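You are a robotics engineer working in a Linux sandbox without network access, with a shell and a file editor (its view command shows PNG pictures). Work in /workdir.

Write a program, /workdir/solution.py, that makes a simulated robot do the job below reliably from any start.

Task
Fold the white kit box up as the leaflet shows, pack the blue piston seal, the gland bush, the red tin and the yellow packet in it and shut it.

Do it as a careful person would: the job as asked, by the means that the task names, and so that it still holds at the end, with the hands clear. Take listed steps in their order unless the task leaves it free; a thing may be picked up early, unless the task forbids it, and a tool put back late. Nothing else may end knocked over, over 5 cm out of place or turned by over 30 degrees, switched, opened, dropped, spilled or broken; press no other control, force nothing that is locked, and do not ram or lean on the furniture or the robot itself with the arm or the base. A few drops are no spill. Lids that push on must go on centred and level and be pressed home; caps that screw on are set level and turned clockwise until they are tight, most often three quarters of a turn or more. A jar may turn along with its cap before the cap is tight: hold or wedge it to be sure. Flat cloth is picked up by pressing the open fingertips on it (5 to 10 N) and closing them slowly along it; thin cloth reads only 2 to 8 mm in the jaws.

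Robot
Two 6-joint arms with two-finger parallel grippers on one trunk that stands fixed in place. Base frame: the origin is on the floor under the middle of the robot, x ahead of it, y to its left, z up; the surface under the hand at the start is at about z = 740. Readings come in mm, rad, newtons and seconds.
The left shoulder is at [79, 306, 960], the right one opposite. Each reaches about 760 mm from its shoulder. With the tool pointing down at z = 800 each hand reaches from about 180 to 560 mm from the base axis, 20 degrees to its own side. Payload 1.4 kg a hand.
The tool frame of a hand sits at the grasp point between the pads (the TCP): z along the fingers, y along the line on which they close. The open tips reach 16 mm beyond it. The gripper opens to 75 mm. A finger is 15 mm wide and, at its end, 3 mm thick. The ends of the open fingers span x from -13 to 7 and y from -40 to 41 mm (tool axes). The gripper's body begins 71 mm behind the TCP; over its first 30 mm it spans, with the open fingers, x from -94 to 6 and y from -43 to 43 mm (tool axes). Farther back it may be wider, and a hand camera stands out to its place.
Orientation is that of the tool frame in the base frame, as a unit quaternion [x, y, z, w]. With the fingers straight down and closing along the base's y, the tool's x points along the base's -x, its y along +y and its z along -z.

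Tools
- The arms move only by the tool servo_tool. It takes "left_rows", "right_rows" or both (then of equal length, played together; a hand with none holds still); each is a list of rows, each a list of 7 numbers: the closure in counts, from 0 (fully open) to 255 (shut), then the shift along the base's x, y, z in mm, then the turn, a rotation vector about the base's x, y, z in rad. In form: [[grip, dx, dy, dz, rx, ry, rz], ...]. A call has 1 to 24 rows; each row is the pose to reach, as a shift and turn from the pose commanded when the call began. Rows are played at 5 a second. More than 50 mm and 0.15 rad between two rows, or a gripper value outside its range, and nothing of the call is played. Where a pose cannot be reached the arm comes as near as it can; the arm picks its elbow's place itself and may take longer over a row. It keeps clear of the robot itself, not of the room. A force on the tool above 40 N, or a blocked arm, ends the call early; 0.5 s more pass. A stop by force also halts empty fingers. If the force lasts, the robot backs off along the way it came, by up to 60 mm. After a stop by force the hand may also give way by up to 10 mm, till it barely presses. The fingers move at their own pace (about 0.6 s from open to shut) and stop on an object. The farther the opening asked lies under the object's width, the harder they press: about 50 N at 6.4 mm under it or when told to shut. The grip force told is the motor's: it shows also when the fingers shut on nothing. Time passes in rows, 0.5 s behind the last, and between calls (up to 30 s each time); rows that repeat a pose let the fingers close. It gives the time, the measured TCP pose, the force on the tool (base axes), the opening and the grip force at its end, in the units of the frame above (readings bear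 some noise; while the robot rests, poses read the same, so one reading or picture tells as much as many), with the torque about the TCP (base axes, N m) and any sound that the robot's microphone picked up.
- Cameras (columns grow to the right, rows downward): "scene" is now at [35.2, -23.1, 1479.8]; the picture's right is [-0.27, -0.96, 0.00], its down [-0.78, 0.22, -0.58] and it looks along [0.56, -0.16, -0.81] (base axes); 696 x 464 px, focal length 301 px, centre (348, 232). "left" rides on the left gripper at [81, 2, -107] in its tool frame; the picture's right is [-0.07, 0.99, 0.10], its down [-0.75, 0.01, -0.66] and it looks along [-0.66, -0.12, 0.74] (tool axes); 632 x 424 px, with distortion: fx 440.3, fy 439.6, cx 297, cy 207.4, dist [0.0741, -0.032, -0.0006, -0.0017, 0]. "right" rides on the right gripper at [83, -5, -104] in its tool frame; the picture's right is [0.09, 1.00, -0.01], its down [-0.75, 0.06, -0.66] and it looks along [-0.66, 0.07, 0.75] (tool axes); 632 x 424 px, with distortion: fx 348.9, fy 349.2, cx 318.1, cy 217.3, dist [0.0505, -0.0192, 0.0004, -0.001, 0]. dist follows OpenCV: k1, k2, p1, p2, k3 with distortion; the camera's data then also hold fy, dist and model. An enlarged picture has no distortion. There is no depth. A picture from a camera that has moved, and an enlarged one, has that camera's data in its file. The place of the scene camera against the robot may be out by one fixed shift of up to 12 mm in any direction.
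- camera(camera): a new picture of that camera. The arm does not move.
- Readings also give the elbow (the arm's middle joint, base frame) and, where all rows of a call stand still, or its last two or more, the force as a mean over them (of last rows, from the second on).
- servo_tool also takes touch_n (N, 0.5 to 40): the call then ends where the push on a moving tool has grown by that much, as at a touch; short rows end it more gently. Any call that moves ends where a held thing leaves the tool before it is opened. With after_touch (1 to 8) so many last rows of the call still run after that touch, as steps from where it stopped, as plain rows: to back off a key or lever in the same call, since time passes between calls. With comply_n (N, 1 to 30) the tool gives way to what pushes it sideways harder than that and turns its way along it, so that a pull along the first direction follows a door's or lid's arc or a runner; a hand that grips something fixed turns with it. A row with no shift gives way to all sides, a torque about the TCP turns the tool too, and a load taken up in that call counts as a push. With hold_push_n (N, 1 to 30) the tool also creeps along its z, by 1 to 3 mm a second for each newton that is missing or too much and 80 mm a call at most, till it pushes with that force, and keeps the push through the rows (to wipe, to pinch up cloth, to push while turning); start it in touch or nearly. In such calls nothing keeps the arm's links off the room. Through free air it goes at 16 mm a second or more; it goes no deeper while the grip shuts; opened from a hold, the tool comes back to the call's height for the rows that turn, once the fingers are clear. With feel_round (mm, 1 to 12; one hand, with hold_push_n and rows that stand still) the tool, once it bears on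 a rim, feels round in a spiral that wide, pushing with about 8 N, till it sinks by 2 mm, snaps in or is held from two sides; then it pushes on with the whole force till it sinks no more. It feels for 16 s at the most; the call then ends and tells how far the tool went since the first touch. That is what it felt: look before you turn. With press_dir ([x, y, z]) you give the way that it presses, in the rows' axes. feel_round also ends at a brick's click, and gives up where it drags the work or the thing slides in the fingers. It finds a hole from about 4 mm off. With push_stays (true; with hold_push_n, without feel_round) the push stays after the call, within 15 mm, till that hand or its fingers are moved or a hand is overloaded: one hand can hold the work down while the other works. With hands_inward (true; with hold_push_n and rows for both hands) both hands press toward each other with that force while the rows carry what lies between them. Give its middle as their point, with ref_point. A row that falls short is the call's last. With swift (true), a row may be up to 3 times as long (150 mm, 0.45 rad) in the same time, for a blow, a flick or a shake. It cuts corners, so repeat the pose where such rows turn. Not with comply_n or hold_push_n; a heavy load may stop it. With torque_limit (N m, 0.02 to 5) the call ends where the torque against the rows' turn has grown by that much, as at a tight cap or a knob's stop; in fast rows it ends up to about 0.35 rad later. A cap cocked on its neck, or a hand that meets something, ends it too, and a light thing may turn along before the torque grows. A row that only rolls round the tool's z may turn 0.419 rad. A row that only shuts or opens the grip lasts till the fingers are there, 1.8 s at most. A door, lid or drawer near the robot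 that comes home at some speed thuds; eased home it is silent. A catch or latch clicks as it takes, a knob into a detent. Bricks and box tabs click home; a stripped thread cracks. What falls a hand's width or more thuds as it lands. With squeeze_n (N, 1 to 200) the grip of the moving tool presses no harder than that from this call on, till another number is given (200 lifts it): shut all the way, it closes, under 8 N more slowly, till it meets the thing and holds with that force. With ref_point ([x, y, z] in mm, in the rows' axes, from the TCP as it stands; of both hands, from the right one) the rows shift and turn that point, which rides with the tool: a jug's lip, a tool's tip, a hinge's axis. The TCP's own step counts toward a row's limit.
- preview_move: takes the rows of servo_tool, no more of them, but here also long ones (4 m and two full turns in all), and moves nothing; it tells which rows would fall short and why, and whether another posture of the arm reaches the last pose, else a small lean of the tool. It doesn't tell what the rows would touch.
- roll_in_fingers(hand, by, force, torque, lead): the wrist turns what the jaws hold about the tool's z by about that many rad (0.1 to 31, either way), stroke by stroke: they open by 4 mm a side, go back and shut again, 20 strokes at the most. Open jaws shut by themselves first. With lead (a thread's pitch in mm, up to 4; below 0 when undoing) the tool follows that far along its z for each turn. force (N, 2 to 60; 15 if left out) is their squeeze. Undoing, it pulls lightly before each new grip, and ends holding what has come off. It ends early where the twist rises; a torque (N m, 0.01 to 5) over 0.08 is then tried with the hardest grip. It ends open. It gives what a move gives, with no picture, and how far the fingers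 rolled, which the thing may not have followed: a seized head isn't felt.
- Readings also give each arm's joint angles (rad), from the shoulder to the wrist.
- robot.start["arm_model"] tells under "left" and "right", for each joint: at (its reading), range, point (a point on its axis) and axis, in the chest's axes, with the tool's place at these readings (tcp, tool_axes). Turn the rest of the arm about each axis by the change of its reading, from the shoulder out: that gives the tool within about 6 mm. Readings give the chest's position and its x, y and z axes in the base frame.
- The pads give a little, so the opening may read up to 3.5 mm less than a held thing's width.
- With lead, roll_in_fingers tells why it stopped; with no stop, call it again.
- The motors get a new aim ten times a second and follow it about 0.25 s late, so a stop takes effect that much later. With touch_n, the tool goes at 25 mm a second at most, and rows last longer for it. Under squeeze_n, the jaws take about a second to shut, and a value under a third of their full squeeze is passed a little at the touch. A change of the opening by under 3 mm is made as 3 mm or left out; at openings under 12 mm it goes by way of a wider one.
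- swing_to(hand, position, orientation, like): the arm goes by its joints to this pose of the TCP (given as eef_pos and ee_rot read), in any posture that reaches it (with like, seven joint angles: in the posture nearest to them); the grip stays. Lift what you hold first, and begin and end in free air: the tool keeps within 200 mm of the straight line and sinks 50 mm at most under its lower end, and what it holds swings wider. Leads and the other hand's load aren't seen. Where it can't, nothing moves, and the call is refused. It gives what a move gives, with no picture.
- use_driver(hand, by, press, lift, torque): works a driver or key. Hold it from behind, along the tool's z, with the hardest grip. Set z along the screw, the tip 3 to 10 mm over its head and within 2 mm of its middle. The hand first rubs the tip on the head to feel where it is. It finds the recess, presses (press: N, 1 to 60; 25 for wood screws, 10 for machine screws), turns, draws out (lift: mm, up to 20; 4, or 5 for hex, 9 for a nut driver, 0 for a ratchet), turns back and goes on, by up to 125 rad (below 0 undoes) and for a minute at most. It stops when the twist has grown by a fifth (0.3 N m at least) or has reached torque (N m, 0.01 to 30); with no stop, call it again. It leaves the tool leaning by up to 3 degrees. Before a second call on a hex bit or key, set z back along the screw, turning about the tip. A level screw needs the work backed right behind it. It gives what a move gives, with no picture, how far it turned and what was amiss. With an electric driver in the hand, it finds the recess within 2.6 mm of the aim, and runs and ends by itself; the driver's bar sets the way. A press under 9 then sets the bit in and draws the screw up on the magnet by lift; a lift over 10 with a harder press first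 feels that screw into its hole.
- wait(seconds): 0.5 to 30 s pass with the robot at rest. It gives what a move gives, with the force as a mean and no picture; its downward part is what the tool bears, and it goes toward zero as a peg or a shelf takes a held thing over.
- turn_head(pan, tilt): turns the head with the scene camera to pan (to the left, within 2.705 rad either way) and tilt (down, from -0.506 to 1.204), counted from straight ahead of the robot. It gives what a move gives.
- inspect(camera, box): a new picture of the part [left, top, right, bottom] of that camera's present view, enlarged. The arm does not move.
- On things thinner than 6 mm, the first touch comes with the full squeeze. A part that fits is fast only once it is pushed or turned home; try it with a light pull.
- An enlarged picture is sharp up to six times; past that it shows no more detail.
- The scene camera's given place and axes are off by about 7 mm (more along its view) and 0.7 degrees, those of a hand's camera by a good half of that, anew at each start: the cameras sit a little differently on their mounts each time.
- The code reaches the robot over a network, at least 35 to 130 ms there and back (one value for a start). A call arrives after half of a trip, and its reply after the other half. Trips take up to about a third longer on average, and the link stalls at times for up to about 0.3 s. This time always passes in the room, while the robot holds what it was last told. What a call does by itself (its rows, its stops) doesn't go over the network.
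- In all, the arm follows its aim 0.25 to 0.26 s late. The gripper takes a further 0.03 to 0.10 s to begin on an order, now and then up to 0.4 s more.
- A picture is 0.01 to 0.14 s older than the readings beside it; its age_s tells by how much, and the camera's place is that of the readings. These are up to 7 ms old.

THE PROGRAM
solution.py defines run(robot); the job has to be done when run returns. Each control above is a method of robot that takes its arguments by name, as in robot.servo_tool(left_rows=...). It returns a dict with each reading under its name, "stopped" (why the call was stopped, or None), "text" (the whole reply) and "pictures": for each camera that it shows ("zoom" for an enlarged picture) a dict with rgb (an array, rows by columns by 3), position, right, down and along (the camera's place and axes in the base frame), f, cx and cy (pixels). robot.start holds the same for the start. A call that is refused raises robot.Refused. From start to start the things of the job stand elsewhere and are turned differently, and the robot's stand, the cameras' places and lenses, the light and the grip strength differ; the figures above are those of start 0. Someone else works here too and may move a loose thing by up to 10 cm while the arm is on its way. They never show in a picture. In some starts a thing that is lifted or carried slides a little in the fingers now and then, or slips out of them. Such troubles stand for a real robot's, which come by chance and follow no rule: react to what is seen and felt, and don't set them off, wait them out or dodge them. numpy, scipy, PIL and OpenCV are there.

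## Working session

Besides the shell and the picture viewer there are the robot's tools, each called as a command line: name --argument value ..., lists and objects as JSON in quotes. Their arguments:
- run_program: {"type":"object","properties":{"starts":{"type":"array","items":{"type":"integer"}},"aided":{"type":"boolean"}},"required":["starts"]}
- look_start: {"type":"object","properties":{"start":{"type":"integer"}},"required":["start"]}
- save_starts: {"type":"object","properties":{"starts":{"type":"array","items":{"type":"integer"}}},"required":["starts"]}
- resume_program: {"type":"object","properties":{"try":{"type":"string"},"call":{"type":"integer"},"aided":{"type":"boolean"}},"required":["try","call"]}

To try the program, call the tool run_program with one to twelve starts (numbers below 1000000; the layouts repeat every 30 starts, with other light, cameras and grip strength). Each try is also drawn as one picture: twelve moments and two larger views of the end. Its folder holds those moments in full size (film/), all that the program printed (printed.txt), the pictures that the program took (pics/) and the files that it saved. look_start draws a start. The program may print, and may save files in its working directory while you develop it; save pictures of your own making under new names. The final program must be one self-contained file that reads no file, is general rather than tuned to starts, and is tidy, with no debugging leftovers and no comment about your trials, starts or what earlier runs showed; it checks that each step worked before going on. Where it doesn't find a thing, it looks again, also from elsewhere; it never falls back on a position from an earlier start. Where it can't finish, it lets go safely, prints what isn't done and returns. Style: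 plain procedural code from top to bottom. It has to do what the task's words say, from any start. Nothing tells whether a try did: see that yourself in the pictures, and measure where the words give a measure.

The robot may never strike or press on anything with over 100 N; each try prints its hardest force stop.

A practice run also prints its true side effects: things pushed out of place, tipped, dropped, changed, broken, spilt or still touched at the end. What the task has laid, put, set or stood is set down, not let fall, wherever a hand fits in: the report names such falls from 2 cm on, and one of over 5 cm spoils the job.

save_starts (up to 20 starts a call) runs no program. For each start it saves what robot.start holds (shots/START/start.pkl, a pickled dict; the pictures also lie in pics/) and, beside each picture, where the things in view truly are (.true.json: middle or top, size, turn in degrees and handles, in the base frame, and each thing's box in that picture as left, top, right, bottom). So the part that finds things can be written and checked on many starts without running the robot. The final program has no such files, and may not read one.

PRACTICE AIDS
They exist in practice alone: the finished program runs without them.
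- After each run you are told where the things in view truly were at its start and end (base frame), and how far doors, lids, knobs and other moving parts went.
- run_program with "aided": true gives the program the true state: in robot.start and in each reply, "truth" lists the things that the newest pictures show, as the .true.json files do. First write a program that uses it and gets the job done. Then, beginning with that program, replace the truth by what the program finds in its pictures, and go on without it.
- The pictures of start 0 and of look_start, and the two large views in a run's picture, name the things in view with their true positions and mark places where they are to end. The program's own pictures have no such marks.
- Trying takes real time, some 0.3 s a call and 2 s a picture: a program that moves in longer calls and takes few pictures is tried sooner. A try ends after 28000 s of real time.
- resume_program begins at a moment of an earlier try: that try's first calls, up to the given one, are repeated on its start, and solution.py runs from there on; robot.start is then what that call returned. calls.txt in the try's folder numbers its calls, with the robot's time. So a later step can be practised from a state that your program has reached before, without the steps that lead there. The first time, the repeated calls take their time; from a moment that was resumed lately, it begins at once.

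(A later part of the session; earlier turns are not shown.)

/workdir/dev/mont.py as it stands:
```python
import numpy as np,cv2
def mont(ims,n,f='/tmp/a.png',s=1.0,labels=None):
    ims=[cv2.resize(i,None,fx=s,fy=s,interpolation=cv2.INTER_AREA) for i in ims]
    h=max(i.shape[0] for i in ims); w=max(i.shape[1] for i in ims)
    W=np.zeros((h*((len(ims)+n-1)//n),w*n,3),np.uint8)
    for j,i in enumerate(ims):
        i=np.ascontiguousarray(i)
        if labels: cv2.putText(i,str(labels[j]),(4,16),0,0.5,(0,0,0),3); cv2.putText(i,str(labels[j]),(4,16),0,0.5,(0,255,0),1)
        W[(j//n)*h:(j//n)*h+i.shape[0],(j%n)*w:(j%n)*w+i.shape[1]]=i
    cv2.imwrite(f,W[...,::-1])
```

View /tmp/a.png

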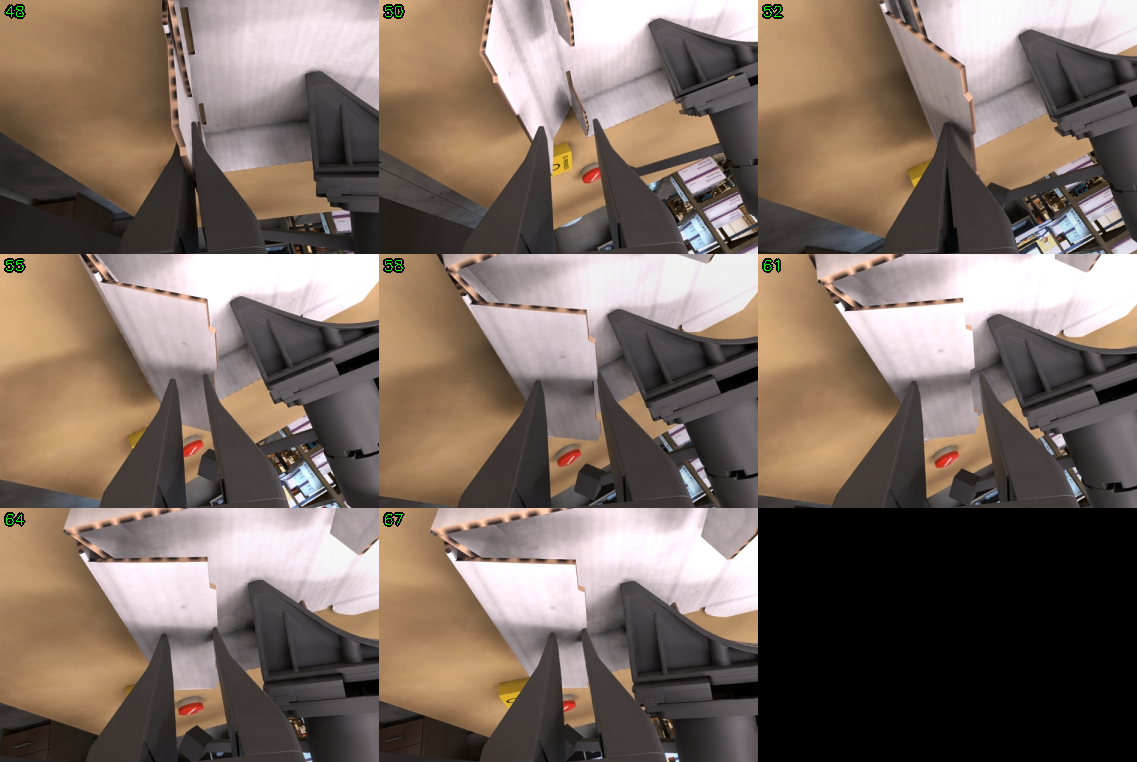

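```bash
cd /workdir && ls dev && cat solution.py
```

```text
H.npy
__pycache__
bx.py
col.py
dry.py
kin.py
mo.py
mont.py
opt.py
shape.py
st.py
v.py
vis0.py
import sys; sys.path.insert(0,'/workdir/dev')
from st import *
def run(robot): main(robot,go,('025_start16',41))
def go():
    look(); carry(-1); look(); raise_(-1); roll(-1)
```

```bash
cd /workdir && cat dev/mo.py dev/st.py
```

```text
from kin import *
import pickle,re
np.set_printoptions(precision=1,suppress=True,linewidth=200)
LAG=np.array([4,13,11,7,7,8])*1e-3
CAL16={'right':dict(off=np.radians([-0.05,-0.27,1.35,1.21,-0.09,-1.36]),sh=np.array([11.42,1.16,-.74])),'left':dict(off=np.radians([-0.31,-0.23,0.7,-1.09,-0.82,1.77]),sh=np.array([-1.52,1.8,.21]))}
TIP=np.array([0,0,16.]); DOWN=frame([0,0,-1],[-1,0,0]); Z=np.array([0,0,1.])
class S: dry=False; last={}
class Abort(Exception): pass
def init(robot,state=None):
    S.robot=robot; S.r=robot.start; S.pics=[]; S.f=open('log.txt','w'); S.n=0; S.T={}; S.states={}; S.hist=[]
    if state:
        S.n=state[1]; S.arm,S.T,S.scene=pickle.load(open(f'/workdir/runs/{state[0]}/states.pkl','rb'))[state[1]]
    else:
        S.arm={}; S.scene=S.r['pictures']['scene']
        for h in ['left','right']:
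            S.arm[h]=dict(m=model(S.r,h),cmd=pose(S.r,h),q=joints(S.r,h),lag=np.zeros(6),g=0,**CAL16[h])
    truth(S.r)
def truth(r):
    for t in r.get('truth',[]): S.T[t['name'].replace('white kit box','').strip()]=t
def log(*a): print(*a,file=S.f,flush=True)
def call(name,**k):
    S.states[S.n]=pickle.loads(pickle.dumps((S.arm,S.T,{k:v for k,v in S.scene.items() if k!='rgb'})))
    S.n+=1; r=getattr(S.robot,name)(**k); truth(r)
    if 't' in r: S.r=r; S.hist.append((S.n,name,k,{a:b for a,b in r.items() if a!='pictures'}))
    if r['stopped']: log('STOP',S.n,r['stopped'])
    if name not in('camera','inspect'):
      for l in r['text'].split('\n'):
        if l and not l.startswith(('stopped','t:','left_','right_','chest','head','left joints allow','stops so far','right joints allow')): log('NOTE',S.n,l[:200])
    if 'out of reach' in r['text']: raise Abort
    return r
def done():
    S.states[S.n]=(S.arm,S.T,S.scene)
    pickle.dump(S.states,open('states.pkl','wb')); pickle.dump(S.pics,open('pics.pkl','wb')); pickle.dump(S.hist,open('hist.pkl','wb')); log('calls',S.n)
def tfk(h,q):
    a=S.arm[h]; p,R=fk(a['m'],q+a['off']); return p+a['sh']+R@TIP,R
def tik(h,p,R,q=None):
    a=S.arm[h]; q=a['q'] if q is None else q
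    q,e=ik(a['m'],p-R@TIP-a['sh'],R,q+a['off']); return q-a['off'],e
def readq(h): return ik(S.arm[h]['m'],*pose(S.r,h),joints(S.r,h))[0]
def now(h): return tfk(h,readq(h))
def aim(h): return tfk(h,S.arm[h]['q'])
def push(h,q,F):
    m=S.arm[h]['m']; p,R,P,A,_=fk(m,q,True); return np.cross(A,p+R@TIP-P)@F*1e-3/KP
def move(left=None,right=None,v=40,w=.13,df=3,**kw):
    """paths: lists of (tip,R[,grip[,force]])"""
    P={h:([p] if isinstance(p,tuple) else p) for h,p in [('left',left),('right',right)] if p is not None}
    cur={h:aim(h)+(S.arm[h]['g'],S.arm[h].get('F',np.zeros(3))) for h in P}; seq={h:[] for h in P}
    for k in range(max(map(len,P.values()))):
        nx={}
        for h in P:
            t=P[h][min(k,len(P[h])-1)]; nx[h]=(np.array(t[0],float),t[1],t[2] if len(t)>2 and t[2] is not None else cur[h][2],np.array(t[3],float) if len(t)>3 else np.zeros(3))
        n=max(max(np.linalg.norm(nx[h][0]-cur[h][0])/v,np.linalg.norm(lg(nx[h][1]@cur[h][1].T))/w,np.linalg.norm(nx[h][3]-cur[h][3])/df) for h in P); n=max(1,int(np.ceil(n-1e-3)))
        for h in P:
            d=lg(nx[h][1]@cur[h][1].T); mix=lambda j,i:cur[h][j]+(nx[h][j]-cur[h][j])*i/n
            seq[h]+=[(mix(0,i),rv(d*i/n)@cur[h][1],mix(2,i),mix(3,i)) for i in range(1,n+1)]
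        cur=nx
    n=len(seq[list(P)[0]]); plan=[]; A={h:dict(a) for h,a in S.arm.items()}; tr={}
    for i in range(n):
        for h in A:
            a=A[h]=dict(A[h])
            if h in P:
                p,R,a['g'],a['F']=seq[h][i]; q,e=tik(h,p,R,a['q'])
                if e>1: log('IK',h,p,'%.1f'%e,np.round(q,2).tolist())
                a['lag']=np.clip(a['lag']+2*(q-a['q']),-LAG,LAG); a['q']=q
            d=push(h,a['q'],a.get('F',np.zeros(3))); tr.setdefault(h,[]).append((a['q'],a['q']+d,a['g']))
            a['cmd']=fk(a['m'],np.clip(a['q']+a['lag']+d,a['m']['rng'][:,0]+.005,a['m']['rng'][:,1]-.005))
        plan.append(dict(A))
    if S.dry: check(tr)
    i=0; hs=list(P); stops=0
    while i<n:
        rows={h:[] for h in hs}; idx=[]; last={h:S.arm[h]['cmd'] for h in hs}
        for j in range(i,n):
            d={h:(plan[j][h]['cmd'][0]-last[h][0],lg(plan[j][h]['cmd'][1]@last[h][1].T)) for h in hs}
            m=int(max(max(np.linalg.norm(a)/48,np.linalg.norm(b)/.135) for a,b in d.values()))+1
            if len(idx)+m>24 or (idx and max(np.linalg.norm(r[-1][4:]) for r in rows.values())>1.4): break
            for h in hs:
                c0=S.arm[h]['cmd']
                rows[h]+=[[float(x) for x in [round(plan[j][h]['g']),*(last[h][0]+d[h][0]*k/m-c0[0]),*lg(rv(d[h][1]*k/m)@last[h][1]@c0[1].T)]] for k in range(1,m+1)]; last[h]=plan[j][h]['cmd']
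            idx+=[j]*m
        r=call('servo_tool',**{h+'_rows':v for h,v in rows.items()},**kw)
        j=idx[min(len(idx),int(re.search(r'row (\d+)',r['stopped']).group(1)))-1] if r['stopped'] and 'row' in r['stopped'] else idx[-1]
        for h in hs: S.arm[h]=dict(plan[j][h])
        i=j+1
        if r['stopped']:
            for h in S.arm: S.arm[h]['cmd']=pose(r,h)
            stops+=1
            if 'left the tool' not in r['stopped'] or stops>3: break
            hs=list(S.arm); i=j
    return r
def G(mm): return 255*(1-mm/75)
def box():
    b=S.T['']; t=[x for k,x in S.T.items() if k in('left side','right side')]
    return np.array(b['foot_top_z'][0]*Z+[b['centre'][0],b['centre'][1],0]),rv([0,0,np.radians(b['yaw'])])
SH={'left side':'L','right side':'R','left front ear':'LF','right front ear':'RF','left back ear':'LB','right back ear':'RB','front wall':'F','wall top':'T','inner wall':'I','back wall':'B','lid':'Lid','left lid wing':'LW','right lid wing':'RW','lid flap':'Fl'}
def show(tag,hs=()):
    if S.dry: return log(S.n,tag)
    b=S.T['']; names=[t['name'].replace('white kit box','').strip() for t in S.r.get('truth',[])]
    log(S.n,tag,'t%.0f'%S.r['t'],[int(x) for x in b['centre']+[b['yaw'],b['tilt']]],' '.join('%s%d'%(s,S.T[k]['now']) for k,s in SH.items() if k in names and abs(S.T[k]['now']-S.last.get(k,0))>1.5 and not S.last.update({k:S.T[k]['now']})),*['| %s err %s F %s g%.1f'%(h[0],now(h)[0]-aim(h)[0],np.array(S.r[h+'_wrist_force']),S.r[h+'_finger_gap']) for h in hs])
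def head(pan,tilt):
    call('turn_head',pan=pan,tilt=tilt); S.scene=call('camera',camera='scene')['pictures']['scene']
def zoom(P,w,tag=''):
    if S.dry: return
    p=S.scene; d=np.array(P)-p['position']; z=d@p['along']; u,v=p['cx']+p['f']*(d@p['right'])/z,p['cy']+p['f']*(d@p['down'])/z; w=w*p['f']/z
    p=call('inspect',camera='scene',box=[u-w,v-w*2/3,u+w,v+w*2/3])['pictures']['zoom']; S.pics.append((f'{S.n} {tag}',p,S.r)); return p
def snap(h,tag=''):
    if S.dry: return
    p=call('camera',camera=h)['pictures'][h]; S.pics.append((f'{S.n} {tag}',p,S.r)); return p
def wait(s): return call('wait',seconds=s)

KP=np.array([80,80,80,10,10,10.])
def resync(h):
    a=S.arm[h]; r=wait(1); q=readq(h); J,p,R=jac(a['m'],q)
    a['q']=q-J.T@np.r_[np.array(r[h+'_mean force'])*1e-3,r[h+'_moment']]/KP; a['lag']=np.zeros(6); a['cmd']=fk(a['m'],a['q'])
def hzoom(h,pt,w,tag=''):
    from vis0 import proj,camR
    if 'cam' not in S.arm[h]:
        p=call('camera',camera=h)['pictures'][h]; t,R=pose(S.r,h); S.arm[h]['cam']=({k:v for k,v in p.items() if k!='rgb'},(p['position']-t)@R+{'left':[5.8,5.6,-1.5],'right':[4.5,-.5,-3.5]}[h],R.T@camR(p))
    u,v=proj(*S.arm[h]['cam'],np.array([pt],float))[0]
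    p=call('inspect',camera=h,box=[u-w,v-w*2/3,u+w,v+w*2/3])['pictures']['zoom']; S.pics.append((f'{S.n} {tag}',p,S.r)); return p

def check(tr):
    from col import armcloud,adist,sub,body
    n=max(map(len,tr.values())); W=[]
    for h,a in S.arm.items(): tr.setdefault(h,[(a['q'],a['q']+push(h,a['q'],a.get('F',np.zeros(3))),a['g'])]*n)
    for i in sorted(set(range(0,n,2))|{n-1}):
        C=[[armcloud(S.arm[h]['m'],tr[h][i][k],75*(1-tr[h][i][2]/255)) for h in S.arm] for k in (0,1)]; ks=['w1','w5','w6','cam','fore']
        W.append((adist(*C[0])+(i,),adist(sub(C[1][0],ks),sub(C[1][1],ks))+(i,),min(body(c) for c in C[1])+(i,),min((round(np.degrees(np.minimum(tr[h][i][1]-S.arm[h]['m']['rng'][:,0],S.arm[h]['m']['rng'][:,1]-tr[h][i][1]))[j]),h,j,i) for h in S.arm for j in range(6))))
    out=[(t,min(w[k] for w in W)) for k,(t,lim) in enumerate([('real',22),('cmd',18),('body',15),('joint',4)]) if min(w[k] for w in W)[0]<lim]
    if out: log('  CLOSE',S.n+1,*out)
class Fake:
    def __init__(s,start): s.start=start
    def __getattr__(s,k): return lambda **a:dict(s.start,stopped=None,text='',truth=[])
def main(robot,go,state=None):
    import time
    init(robot,state); t=time.time()
    try: go()
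    except Abort: pass
    finally: log('real %.0f'%(time.time()-t)); done()
from mo import *
import time
HAND={-1:'left',1:'right'}; rad=np.radians
def sn(a): return np.sin(rad(a))
def cs(a): return np.cos(rad(a))
def look():
    t=S.T; k=[t[n]['pivot'] for n in ['left side','right side']]; S.c,S.B=box()
def W(*p): return S.c+S.B@np.array(p,float)
def tool(z,x): return S.B@frame(z,x)
def mv(s,path,**k): return move(**{HAND[s]:path},**k)
def up(s,z=75,g=None):
    p,R=aim(HAND[s]); return [(p,R,g),(np.r_[p[:2],max(p[2],S.c[2]+z)],R,g)]
def hold(s,x,y,N=20,a=31,b=12,c=25):
    R=tool([-s*sn(a),sn(b),-cs(a)],[s*sn(c),-cs(c),0])
    mv(s,up(s)+[(W(x,y,75),R,255),(W(x,y,20),R),(W(x,y,10),R),(W(x,y,4),R),(W(x,y,4),R,255,-N*Z)],df=5); look()
def park(s):
    mv(s,up(s)+[(W(s*190,-20,100),tool([0,0,-1],[0,-1,0]))])
def lift(s,hinge,out,L,xs,N=15,Ft=6.5,top=40,tilt=15,down=5,tag=''):
    out=S.B@out; R=frame(-out*sn(tilt)-Z*cs(tilt),S.B@xs); o=-10*R[:,1]*np.sign(R[:,1]@out); g=G(20); H=W(*hinge)
    hp,hR=aim(HAND[-s]); hF=S.arm[HAND[-s]]['F']
    far=np.linalg.norm((aim(HAND[s])[0]-H-out*L)[:2])>40
    P=(up(s)+[(H+out*(L+12)+75*Z+o,R,g)] if far else [])+[(H+out*(L+10)+z*Z+o,R,g) for z in (20,12,6)]
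    P+=[(H+out*(L+7)+o,R),(H+out*(L+7)+o,R,g,-3*Z),(H+out*(L+5)+o,R,g,-3*Z)]+[(H+out*L+o,R,g,-k*out-3*Z) for k in (2,4,6,8,8)]+[(H+out*L+o,R,g,-N*out-down*Z)]
    for a in rad(np.r_[0,np.linspace(0,top,int(top/4)+1)]):
        Q=rv(np.cross(out,Z)*a); P.append((H+Q@out*L+o,R,g,Q@(-N*out+Ft*Z*min(1,a/.2))))
    r=move(**{HAND[s]:P,HAND[-s]:[(hp,hR,None,hF-(.4*p[3]*[1,1,0] if len(p)>3 else 0)) for p in P]}); show('lift'+tag,[HAND[s]])
    ok=S.dry or np.linalg.norm(S.r[HAND[s]+'_wrist_force'])>4
    move(**{HAND[s]:[(P[-1][0]+out*8,R),(H+out*(L+20)+(L*sn(top)+8)*Z+o,R,g)],HAND[-s]:(hp,hR,None,hF)},df=6); look(); return ok
def side(s,top=165,F=4):
    for k in range(4):
        if lift(s,[s*86.5,0,0],[s,0,0],44.5,[0,-1,0]): break
    else: raise Abort
    R=tool([-s*sn(30),0,-cs(30)],[0,-1,0])
    mv(s,[(W(s*145,0,30),R,255),(W(s*145,0,12),R),(W(s*140,0,4),R),(W(s*125,0,4),R)]+[(W(s*(86.5+34*cs(t)+5*sn(t)),0,1+34*sn(t)-5*cs(t)),R,None,np.interp(t,[125,top],[4,F])*S.B@[-s*sn(t),0,cs(t)]) for t in np.linspace(25,top,13)]); show('over',[HAND[s]])
    mv(s,(aim(HAND[s])[0]+S.B@[s*30,0,50],R),v=15); look(); show('rel')
def ear(s,e):
    P=[]
    for a in np.linspace(-45,172,14):
        l=np.interp(a,[40,130],[.36,0]); r=44 if e>0 else 42
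        R=tool([-s*l,sn(20),-cs(20)],[0,-1,0]) if e>0 else tool([-s*l,0,-1],[s*sn(35),cs(35),0])
        P.append((W(s*(90-r*sn(a)),e*(71+r*cs(a)),14),R,255,(a>0)*1.5*S.B@[-s*cs(a),-e*sn(a),0]))
    mv(s,up(s)+[(P[0][0]+60*Z,P[0][1],255)])
    mv(s,P,v=20); show('ear',[HAND[s]])
    mv(s,[(P[-2][0],R),(P[-3][0]+60*Z,R)],v=20); show('rel'); look()
def wall(s):
    R=tool([-s*sn(25),0,-cs(25)],[0,-1,0])
    mv(s,up(s)+[(W(s*135,0,75),R),(W(s*135,0,22),R),(W(s*110,0,25),R),(W(s*90,0,28),R,255,S.B@[-s*2,0,0]),(W(s*90,0,28),R,255,S.B@[-s*2,0,0]),(W(s*110,0,35),R),(W(s*135,0,75),R)],v=25); show('wall')
def front(s):
    lift(s,[s*48,-74,0],[0,-1,0],96,[s,0,0],N=13,Ft=3.5,top=28); show('rel')
    if not S.dry and sum(S.T[k]['now'] for k in ['front wall','wall top','inner wall'])<12: raise Abort
def carry(s):
    x=s*25; T=lambda t:tool([-s*.4,sn(t),-cs(t)],[s,0,0]); R=T(20)
    g=lambda f,t,d=18:W(x,-74-45*cs(f)-d*sn(t),45*sn(f)+d*cs(t))
    mv(s,[(W(x,-152,70),R,G(60)),(W(x,-152,17),R),(W(x,-140,17),R,G(45)),(g(0,20),R,G(20)),(g(0,20),R,G(8))],v=20); show('near',[HAND[s]])
    mv(s,[(g(0,20),R,255)]*2); show('grip',list(S.arm))
    for f in [20,60,90]:
        t=np.interp(f,[30,90],[20,0]); mv(s,[(g(f,t),T(t),255,S.B@[0,5*sn(f),5*cs(f)])]*2,v=6); show('f%d'%f,[HAND[s]])
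    snap(HAND[s])
    mv(s,[(g(88,0),T(0)),(g(60,0),T(10),G(30)),(g(60,0)+50*Z,T(19),G(30))],v=15); show('rel'); snap(HAND[s])
def raise_(s):
    R=tool([-s*.4,sn(19),-cs(19)],[s,0,0])
    mv(s,[(W(s*25,-155,100),R,255)]+[(W(s*25,-74-76*cs(t)-3*sn(t),76*sn(t)-3*cs(t)),R,255,2*S.B@[0,sn(t),cs(t)]*(t>50)) for t in np.linspace(30,85,6)]); show('up',[HAND[s]]); snap(HAND[s])
def roll(s):
    for k,t in enumerate([0,20,40,60,80,100,120,140,160,175]):
        tl=np.interp(t,[90,150],[19,0]); R=tool([-s*.4,sn(tl),-cs(tl)],[s,0,0]); y,z=-70+30*sn(t),45+30*cs(t)
        g=max(0,(y+76)/cs(tl)); f=np.interp(t,[0,20,90,150],[4,6,6,0])
        mv(s,(W(s*25,y-g/2*cs(tl),z-g/2*sn(tl)),R,G(g),S.B@[0,f*max(cs(t),.2),-f*sn(t)])); show('roll %d'%t,[HAND[s]])
        if k%2: snap(HAND[s])
```

```bash
cd /workdir && cat dev/kin.py dev/bx.py dev/col.py dev/dry.py dev/v.py
```

```text
import numpy as np
from scipy.spatial.transform import Rotation as Rot
J6=[0,1,3,4,5,6]
def rv(v): return Rot.from_rotvec(v).as_matrix()
def lg(R): return Rot.from_matrix(R).as_rotvec()
def unit(v):
    v=np.asarray(v,float); return v/np.linalg.norm(v)
def rod(a,t):
    K=np.array([[0,-a[2],a[1]],[a[2],0,-a[0]],[-a[1],a[0],0]])
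    return np.eye(3)+np.sin(t)*K+(1-np.cos(t))*K@K
def model(start,h):
    m=start['arm_model'][h]; c=np.array([0,0,960.])
    return dict(at=np.array(m['at'])[J6],rng=np.array(m['range'])[J6],pt=np.array(m['point'])[J6]+c,ax=np.array([unit(a) for a in np.array(m['axis'])[J6]]),tcp=np.array(m['tcp'])+c,R=Rot.from_matrix(np.array(m['tool_axes']).T).as_matrix())
def fk(m,q,full=False):
    R=np.eye(3); t=np.zeros(3); P=[];A=[];F=[]
    for i in range(6):
        P.append(R@m['pt'][i]+t); A.append(R@m['ax'][i])
        Q=rod(m['ax'][i],q[i]-m['at'][i]); t=t+R@(m['pt'][i]-Q@m['pt'][i]); R=R@Q; F.append((R,t))
    p=R@m['tcp']+t; Rt=R@m['R']
    if full: return p,Rt,np.array(P),np.array(A),F
    return p,Rt
def jac(m,q):
    p,R,P,A,_=fk(m,q,True)
    return np.vstack([np.cross(A,p-P).T,A.T]),p,R
def ik(m,p,R,q,n=40):
    q=np.array(q,float); W=np.r_[1,1,1,200,200,200]
    for _ in range(n):
        J,p0,R0=jac(m,q); e=np.r_[p-p0,lg(R@R0.T)]*W
        if np.abs(e).max()<0.02: break
        J=J*W[:,None]; d=np.linalg.solve(J.T@J+25*np.eye(6),J.T@e)
        d*=min(1,0.4/np.abs(d).max()); q=np.clip(q+d,m['rng'][:,0],m['rng'][:,1])
    return q,np.abs(e).max()
def frame(z,x):
    z=unit(z); x=np.asarray(x,float); x=unit(x-z*(x@z)); return np.c_[x,np.cross(z,x),z]
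def pose(r,h): return np.array(r[h+'_eef_pos'],float),Rot.from_quat(r[h+'_ee_rot']).as_matrix()
def joints(r,h): return np.array(r[h+'_joint angles'])[J6]
from kin import *
def both(h): return h+[(-x,y) for x,y in h[::-1]]
# name: parent, point on the hinge, axis, outline
PAN={'base':(None,None,None,both([(86.5,-74),(86.5,74)])),
 'F':('base',(0,-74),(-1,0),both([(87.4,-119),(87.4,-79),(86,-74)])),
 'T':('F',(0,-119),(-1,0),both([(83.1,-125.9),(83.1,-119)])),
 'I':('T',(0,-125.9),(-1,0),both([(29.7,-167.5),(32,-170.5),(62.6,-170.5),(64.6,-167.5),(80.3,-167.5),(83.1,-125.9)])),
 'B':('base',(0,74),(1,0),both([(86,74),(86,119.1)])),
 'Lid':('B',(0,119.1),(1,0),both([(82.1,119.1),(82.1,256.4),(76.8,257.6)])),
 'Fl':('Lid',(0,257.6),(1,0),both([(76.8,257.6),(65.2,293.1)]))}
for s,n in (-1,'L'),(1,'R'):
    m=lambda P:[(s*x,y) for x,y in P][::s]
    PAN[n]=('base',(s*86.5,0),(0,-s),m([(86.5,-70.8),(130.6,-70.8),(130.6,70.8),(86.5,70.8)]))
    PAN[n+'F']=(n,(0,-70.8),(-1,0),m([(89.2,-70.8),(89.2,-128.3),(118.8,-128.3),(128.7,-108.3),(128.7,-70.8)]))
    PAN[n+'B']=(n,(0,70.8),(1,0),m([(128.7,70.8),(128.7,103),(118.8,123),(89.2,123),(89.2,70.8)]))
    PAN[n+'W']=('Lid',(s*82.1,0),(0,-s),m([(82.1,125),(88.9,126.8),(97.6,132.6),(108.6,146.8),(118.3,165.5),(118.3,235.7),(82.1,249.6)]))
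def frames(A):
    F={'base':(np.eye(3),np.zeros(3))}
    for k,(par,p,ax,_) in PAN.items():
        if par:
            Q=rod([*ax,0],np.radians(A.get(k,0))); p=np.array([*p,0.]); R,t=F[par]; F[k]=(R@Q,t+R@(p-Q@p))
    return F
def fill(poly,s=4):
    import cv2
    P=np.array(poly,'f4'); g=np.stack(np.meshgrid(*[np.arange(a,b,s) for a,b in zip(P.min(0),P.max(0))]),-1).reshape(-1,2)
    g=[p for p in g if cv2.pointPolygonTest(P,(float(p[0]),float(p[1])),False)>0]+[p for a,b in zip(P,np.roll(P,1,0)) for p in np.linspace(a,b,int(np.linalg.norm(a-b)/2)+2)]
    return np.c_[g,np.zeros(len(g))]
FILL={}
def boxcloud(A,skip=()):
    if not FILL: FILL.update({k:fill(v[3]) for k,v in PAN.items()})
    F=frames(A); o=[(k,FILL[k]@F[k][0].T+F[k][1]) for k in PAN if k not in skip]
    return np.vstack([v for k,v in o]),np.concatenate([[1.4]*len(v) for k,v in o]),np.array(sum([[k]*len(v) for k,v in o],[]))
from shape import *
import shape
PA={k:v[::3] for k,v in PARTS.items()}; F0=FI[::4]
def armcloud(m,q,gap):
    p,R,P,A,F=fk(m,q,True); d=dict(PA,fp=F0+[0,gap/2,0],fm=F0*[1,-1,1]-[0,gap/2,0]); out=[(k,v@R.T+p,0) for k,v in d.items()]
    w1=F[3][0]@(m['tcp']+m['R']@[-44,0,-240])+F[3][1]; w2=p+R@[-44,0,-166]; z=unit(w2-w1); x=np.cross(A[3],z)
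    out+=[('fore',np.linspace(P[2],w1,8),38),('w1',[w1+15*z],53),('w5',[w1-60*x+77*z],38),('w6',[w2+57*R[:,2]],44)]
    return np.vstack([o[1] for o in out]),np.concatenate([[o[2]]*len(o[1]) for o in out]),np.array(sum([[o[0]]*len(o[1]) for o in out],[]))
def adist(a,b):
    best=(1e9,)
    for r in np.unique(b[1]):
        j=np.where(b[1]==r)[0]; d,i=cKDTree(b[0][j]).query(a[0]); d=d-r-a[1]; k=d.argmin(); best=min(best,(round(d[k]),str(a[2][k]),str(b[2][j[i[k]]])))
    return best
def sub(a,ks):
    j=np.isin(a[2],ks); return a[0][j],a[1][j],a[2][j]
def body(a):
    P=a[0]; d=np.hypot(np.maximum(P[:,0]-145,0),np.maximum(P[:,2]-870,0))
    d=np.minimum(d,np.hypot(np.maximum(np.hypot(P[:,0]-79,abs(P[:,1])-306)-70,0),np.maximum(P[:,2]-990,0)))-a[1]; d[a[2]=='fore']=999
    return round(d.min()),str(a[2][d.argmin()])
import sys,os,pickle,json; sys.path[:0]=['/workdir/dev','/workdir']
import mo,solution
os.makedirs('/tmp/dry',exist_ok=True); os.chdir('/tmp/dry'); mo.S.dry=True
s=pickle.load(open('/workdir/shots/16/start.pkl','rb'))
solution.run(mo.Fake(s)); print(open('log.txt').read().replace('\n',' ; ').replace(';   CLOSE','\nCLOSE').replace("'",''))
import sys,glob,pickle; sys.path.insert(0,'/workdir/dev')
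from mont import *
a=sys.argv[1:]
d=sorted(glob.glob('/workdir/runs/*'),key=lambda s:int(s.split('/')[-1].split('_')[0]))[-1] if not a or a[0]=='-' else glob.glob('/workdir/runs/%03d_*'%int(a[0]))[0]
print(d)
if len(a)<4: print(open(d+'/log.txt').read())
P=pickle.load(open(d+'/pics.pkl','rb'))
if len(a)>3: P=[p for p in P if any(t in p[0] for t in a[3].split(','))]
import os; os.system('rm -f /tmp/a.png')
if P: mont([p[1]['rgb'] for p in P],int(a[1]) if len(a)>1 else 3,s=float(a[2]) if len(a)>2 else .6,labels=[p[0] for p in P])
```

```bash
cd /workdir && python3 dev/v.py 26 3 .55 && cat dev/shape.py dev/vis0.py dev/opt.py && ls /tmp/*.png /tmp/*.py
```

```text
/workdir/runs/026_start16
STOP 42 stopped in row 10 (left hand): the held thing left the tool; the commanded pose is now the measured one
43 near t141 [417, 5, 735, -92, 0] L74 R73 LF89 RF89 LB90 RB89 T49 I14 | l err [-4.1  1.3 -1.2] F [-2.5  0.9  1.7] g6.4
44 grip t142 [417, 5, 735, -92, 0] T53 I16 | l err [-1.4  0.8  0. ] F [-1.6  1.6  3.8] g2.3 | r err [ -8.4  -3.6 -13.5] F [ 1.7 -1.  26.9] g0.0
45 f20 t144 [417, 5, 735, -92, 0] F21 T40 I8 | l err [2.  0.7 2.3] F [-4.1  1.7 -1.6] g2.0
46 f60 t146 [417, 5, 735, -92, 0] F62 T16 I0 | l err [4.5 1.1 1.7] F [-4.7  0.6 -1.2] g2.0
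47 f90 t148 [417, 5, 735, -92, 0] F89 T8 I-7 | l err [2.9 1.9 0.1] F [-5.5  0.1 -0.4] g2.0
49 rel t150 [417, 5, 735, -92, 0] F43 T25 I0
51 up t152 [417, 5, 735, -92, 0] F76 T30 | l err [ 7.1 -4.2  2.8] F [-2.9  1.5  0.3] g0.0
53 roll 0 t154 [417, 5, 735, -92, 0] LF94 RF94 F87 T33 I3 | l err [14.7 -4.5  7.1] F [-3.3  0.9  0.3] g5.8
54 roll 20 t155 [417, 5, 735, -92, 0] LF104 RF104 F94 T36 | l err [19.3 -3.5  7.8] F [-2.4  0.8  0.2] g16.8
56 roll 40 t156 [417, 5, 735, -92, 0] LF108 RF109 T44 I7 | l err [19.3 -3.6  7.5] F [-2.5  1.1  2. ] g26.7
57 roll 60 t158 [417, 5, 735, -92, 0] I4 | l err [18.1 -3.8 10.9] F [-2.9  0.5  6.8] g33.6
59 roll 80 t159 [417, 5, 735, -92, 0] L76 R75 LF115 RF116 T55 | l err [18.7 -4.3 18. ] F [-1.5  1.5 11.8] g37.4
60 roll 100 t160 [417, 5, 735, -92, 0] LF117 RF118 F95 T57 | l err [19.8 -4.4 25.7] F [-5.6  4.3 18.3] g37.4
62 roll 120 t161 [417, 5, 735, -92, 0] LF119 RF120 T59 I6 | l err [20.4 -5.2 29.6] F [-6.6  5.2 19. ] g32.5
63 roll 140 t162 [417, 5, 735, -92, 0] R77 LF125 RF123 T60 I9 | l err [25.9 -7.1 33.7] F [-2.9  5.4 16.3] g27.3
65 roll 160 t163 [417, 5, 735, -92, 0] L78 RF127 T64 I6 | l err [33.7 -7.8 38.2] F [-1.8  6.6 17.8] g20.3
66 roll 175 t165 [417, 5, 735, -92, 0] T67 I2 | l err [38.7 -8.5 41.2] F [ 1.7  5.4 18.9] g15.7
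real 58
calls 67

from kin import *
from scipy.spatial import cKDTree
def boxpts(lo,hi,s=8):
    g=[np.linspace(a,b,max(2,int(abs(b-a)/s)+2)) for a,b in zip(lo,hi)]
    P=np.stack(np.meshgrid(*g),-1).reshape(-1,3)
    return P[(np.isclose(P,lo)|np.isclose(P,hi)).any(1)]
def finger(s=4):
    P=[]
    for z in np.linspace(16,-71,int(87/s)+1):
        x0=np.interp(-z,[-16,39,60,71],[-6,-67,-94,-94])
        for x in np.linspace(x0,6,int((6-x0)/s)+2):
            t=np.interp(-z,[-16,11,55,71],[3,8,27,27])
            P+=[(x,0,z),(x,t/2,z),(x,t,z)]
    return np.array(P)
FI=finger()
a=np.linspace(0,2*np.pi,24,endpoint=False)
PARTS={'body':boxpts([-94,-47,-101],[6,47,-71]),'motor':np.array([(-44+33*np.cos(t),33*np.sin(t),z) for t in a for z in np.arange(-200,-100,8)]),
 'cam':boxpts([75,-22,-150],[115,22,-105]),'rod':boxpts([-20,-5,-135],[90,5,-125])}
def parts(gap): return dict(PARTS,fp=FI+[0,gap/2,0],fm=FI*[1,-1,1]-[0,gap/2,0])
def cloud(tcp,R,gap):
    d=parts(gap); return np.vstack(list(d.values()))@R.T+tcp,sum([[k]*len(v) for k,v in d.items()],[])
def dist(a,b):
    d,i=cKDTree(b[0]).query(a[0]); k=d.argmin(); return d[k],a[1][k],b[1][i[k]]
from kin import *
import cv2
from scipy.ndimage import map_coordinates,gaussian_filter
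from scipy.optimize import least_squares
def camR(p): return np.c_[p['right'],p['down'],p['along']]
def proj(p,C,R,P):
    D=(P-C)@R; z=np.maximum(D[:,2],1); x=D[:,0]/z; y=D[:,1]/z
    if 'dist' in p:
        k1,k2,p1,p2,_=p['dist']; r=np.minimum(x*x+y*y,2); s=1+k1*r+k2*r*r
        x,y=x*s+2*p1*x*y+p2*(r+2*x*x),y*s+p1*(r+2*y*y)+2*p2*x*y
    return np.c_[p['cx']+p['f']*x,p['cy']+p.get('fy',p['f'])*y]
px=[(24,447),(33,447),(34,352),(25,345),(26,250),(36,244),(37,195),(168,188),(190,188),(190,176),(312,177),(331,181),(339,180),(339,171),(160,168),(161,76),(222,46),(341,47),(341,42),(783,47),(783,53),(884,55),(945,87),(943,179),(783,177),(783,186),(932,189),(932,201),(950,201),(957,178),(975,155),(1020,120),(1077,90),(1297,93),(1336,205),(1359,206),(1360,223),(1473,261),(1470,464)][1:]
px=np.array(px,float); a=0.0118
H=np.c_[-(px[:,1]-453-(px[:,0]-556)*a)/3.1,(px[:,0]-556+(px[:,1]-453)*a)/3.12]; H[0,0]=H[-1,0]=0
def samples(H,step=3,m=1.5):
    I=[];T=[];S=[]
    for i in range(len(H)-1):
        L=np.linalg.norm(H[i+1]-H[i])
        if L<2.5: continue
        n=max(1,int(L/step))
        for t in (m+(L-2*m)*(np.arange(n)+.5)/n)/L:
            for s in (1,-1): I.append(i);T.append(t);S.append(s)
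    return np.array(I),np.array(T),np.array(S)
def pts(H,I,T,S):
    P=H[I]*(1-T[:,None])+H[I+1]*T[:,None]; D=H[I+1]-H[I]; D/=np.linalg.norm(D,axis=1)[:,None]
    N=np.c_[D[:,1]*S,-D[:,0],0*S]; D=np.c_[D[:,0]*S,D[:,1],0*S]
    return np.c_[P[:,0]*S,P[:,1],0*S+1.4],D,N
def measure(p,g,C,R,P,D,N,w):
    u=proj(p,C,R,P); t=proj(p,C,R,P+D*.5)-u; t/=np.linalg.norm(t,axis=1)[:,None]+1e-9
    n=np.c_[t[:,1],-t[:,0]]; n*=np.sign(((proj(p,C,R,P+N*.5)-u)*n).sum(1))[:,None]
    s=np.arange(-w-2,w+2.01,.5); U=u[:,None]+s[None,:,None]*n[:,None]
    v=map_coordinates(g,[U[...,1],U[...,0]],order=1,mode='nearest')
    d=v[:,:-2]-v[:,2:]; d=d*(1-.5*(s[1:-1]/(w+2))**2); k=np.clip(d.argmax(1),1,d.shape[1]-2); j=np.arange(len(k))
    a,b,c=d[j,k-1],d[j,k],d[j,k+1]; o=s[k+1]+.5*np.clip(.5*(a-c)/(a-2*b+c-1e-9),-1,1)
    hh,ww=g.shape; white=np.percentile(g,97)
    ok=(u[:,0]>4)&(u[:,0]<ww-5)&(u[:,1]>4)&(u[:,1]<hh-5)&(b>0.04*white)&(v[j,np.maximum(k-4,0)]>.6*white)&(v[j,np.minimum(k+14,len(s)-1)]>.0*white)&(((P-C)@R)[:,2]>30)
    return u+o[:,None]*n,n,ok
def fitcam(p,C,R,H,ws=(40,25,12,6,3,3)):
    g=gaussian_filter(p['rgb'].min(2).astype(float),.8)
    dark=cv2.dilate(cv2.morphologyEx((p['rgb'].max(2)<.42*np.percentile(g,97)).astype('u1'),cv2.MORPH_OPEN,np.ones((11,11))),np.ones((13,13)))
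    I,T,S=samples(H); P,D,N=pts(H,I,T,S)
    for w in ws:
        m,n,ok=measure(p,g,C,R,P,D,N,w)
        ok&=map_coordinates(dark,[m[:,1],m[:,0]],order=0,mode='nearest')==0
        f=lambda x:np.r_[((proj(p,C+x[:3],rv(x[3:]/200)@R,P[ok])-m[ok])*n[ok]).sum(1),x*.02*w]
        r=least_squares(f,np.zeros(6),loss='cauchy',f_scale=w/5); C=C+r.x[:3]; R=rv(r.x[3:]/200)@R
    e=r.fun[:-6]; J=r.jac[:-6]
    return C,R,dict(I=I[ok],T=T[ok],S=S[ok],m=m[ok],n=n[ok],e=e,cov=np.linalg.inv(J.T@J+1e-4*np.eye(6)))
import sys,os,pickle; sys.path[:0]=['/workdir/dev']
import mo,st; from st import *; from col import armcloud,adist,sub,body; from bx import boxcloud
os.makedirs('/tmp/dry',exist_ok=True); os.chdir('/tmp/dry'); S.dry=True
init(mo.Fake(pickle.load(open('/workdir/shots/16/start.pkl','rb'))),('020_start16',19))
def record(f,h):
    T=[]; mo.check=lambda tr:T.extend(tr.get(h,[])); f(); return T
def best(T,h,A,N,lo,hi,n=150):
    o='right' if h=='left' else 'left'; s=1 if o=='right' else -1; ks=['w1','w5','w6','cam','fore']
    def merge(C):
        P,r,k=[np.concatenate(x) for x in zip(*C)]; j=np.unique((P//6).astype(int),axis=0,return_index=True)[1]; j=np.union1d(j,np.where(r>0)[0]); return P[j],r[j],k[j]
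    C=[merge([armcloud(S.arm[h]['m'],t[k],75*(1-t[2]/255)) for t in T]) for k in (0,1)]; C[1]=sub(C[1],ks)
    b=boxcloud(A,['base']); j=b[0][:,2]>5; b=(b[0][j]@S.B.T+S.c,b[1][j],b[2][j])
    def f(x):
        R=tool([-s*sn(x[2]),sn(x[3]),-cs(x[2])],[s*sn(x[4]),-cs(x[4]),0]); q,e=tik(o,W(s*x[0],x[1],2),R,S.arm[o]['m']['at']); m=S.arm[o]['m']
        a=armcloud(m,q,0); c=armcloud(m,q+push(o,q,-N*Z),0); d=[adist(a,C[0]),adist(sub(c,ks),C[1]),adist(a,b),body(c),(round(a[0][a[2]=='cam',2].min()-S.c[2]-20),'low')]
        return min(d[0][0],d[1][0]+5,d[2][0]*1.7,d[3][0]+10,d[4][0])-10*(e>1)*e,d
    rng=np.random.default_rng(0); lo,hi=np.array(lo,float),np.array(hi,float); x=(lo+hi)/2; v=f(x)
    for k in range(n):
        y=np.clip(x+rng.normal(0,1,5)*(hi-lo)*.4*(1-k/n),lo,hi).round(); w=f(y)
        if w[0]>=v[0]: x,v=y,w
    print(x,v)
/tmp/a.png
/tmp/c.py
/tmp/m.png
/tmp/m0.png
/tmp/m12.png
/tmp/m18.png
/tmp/m6.png
/tmp/o.py
/tmp/rect.png
/tmp/rect.py
/tmp/t.py
/tmp/t2.py
/tmp/t3.py
/tmp/t4.py
/tmp/t5.py
/tmp/t6.py
/tmp/top.py
```

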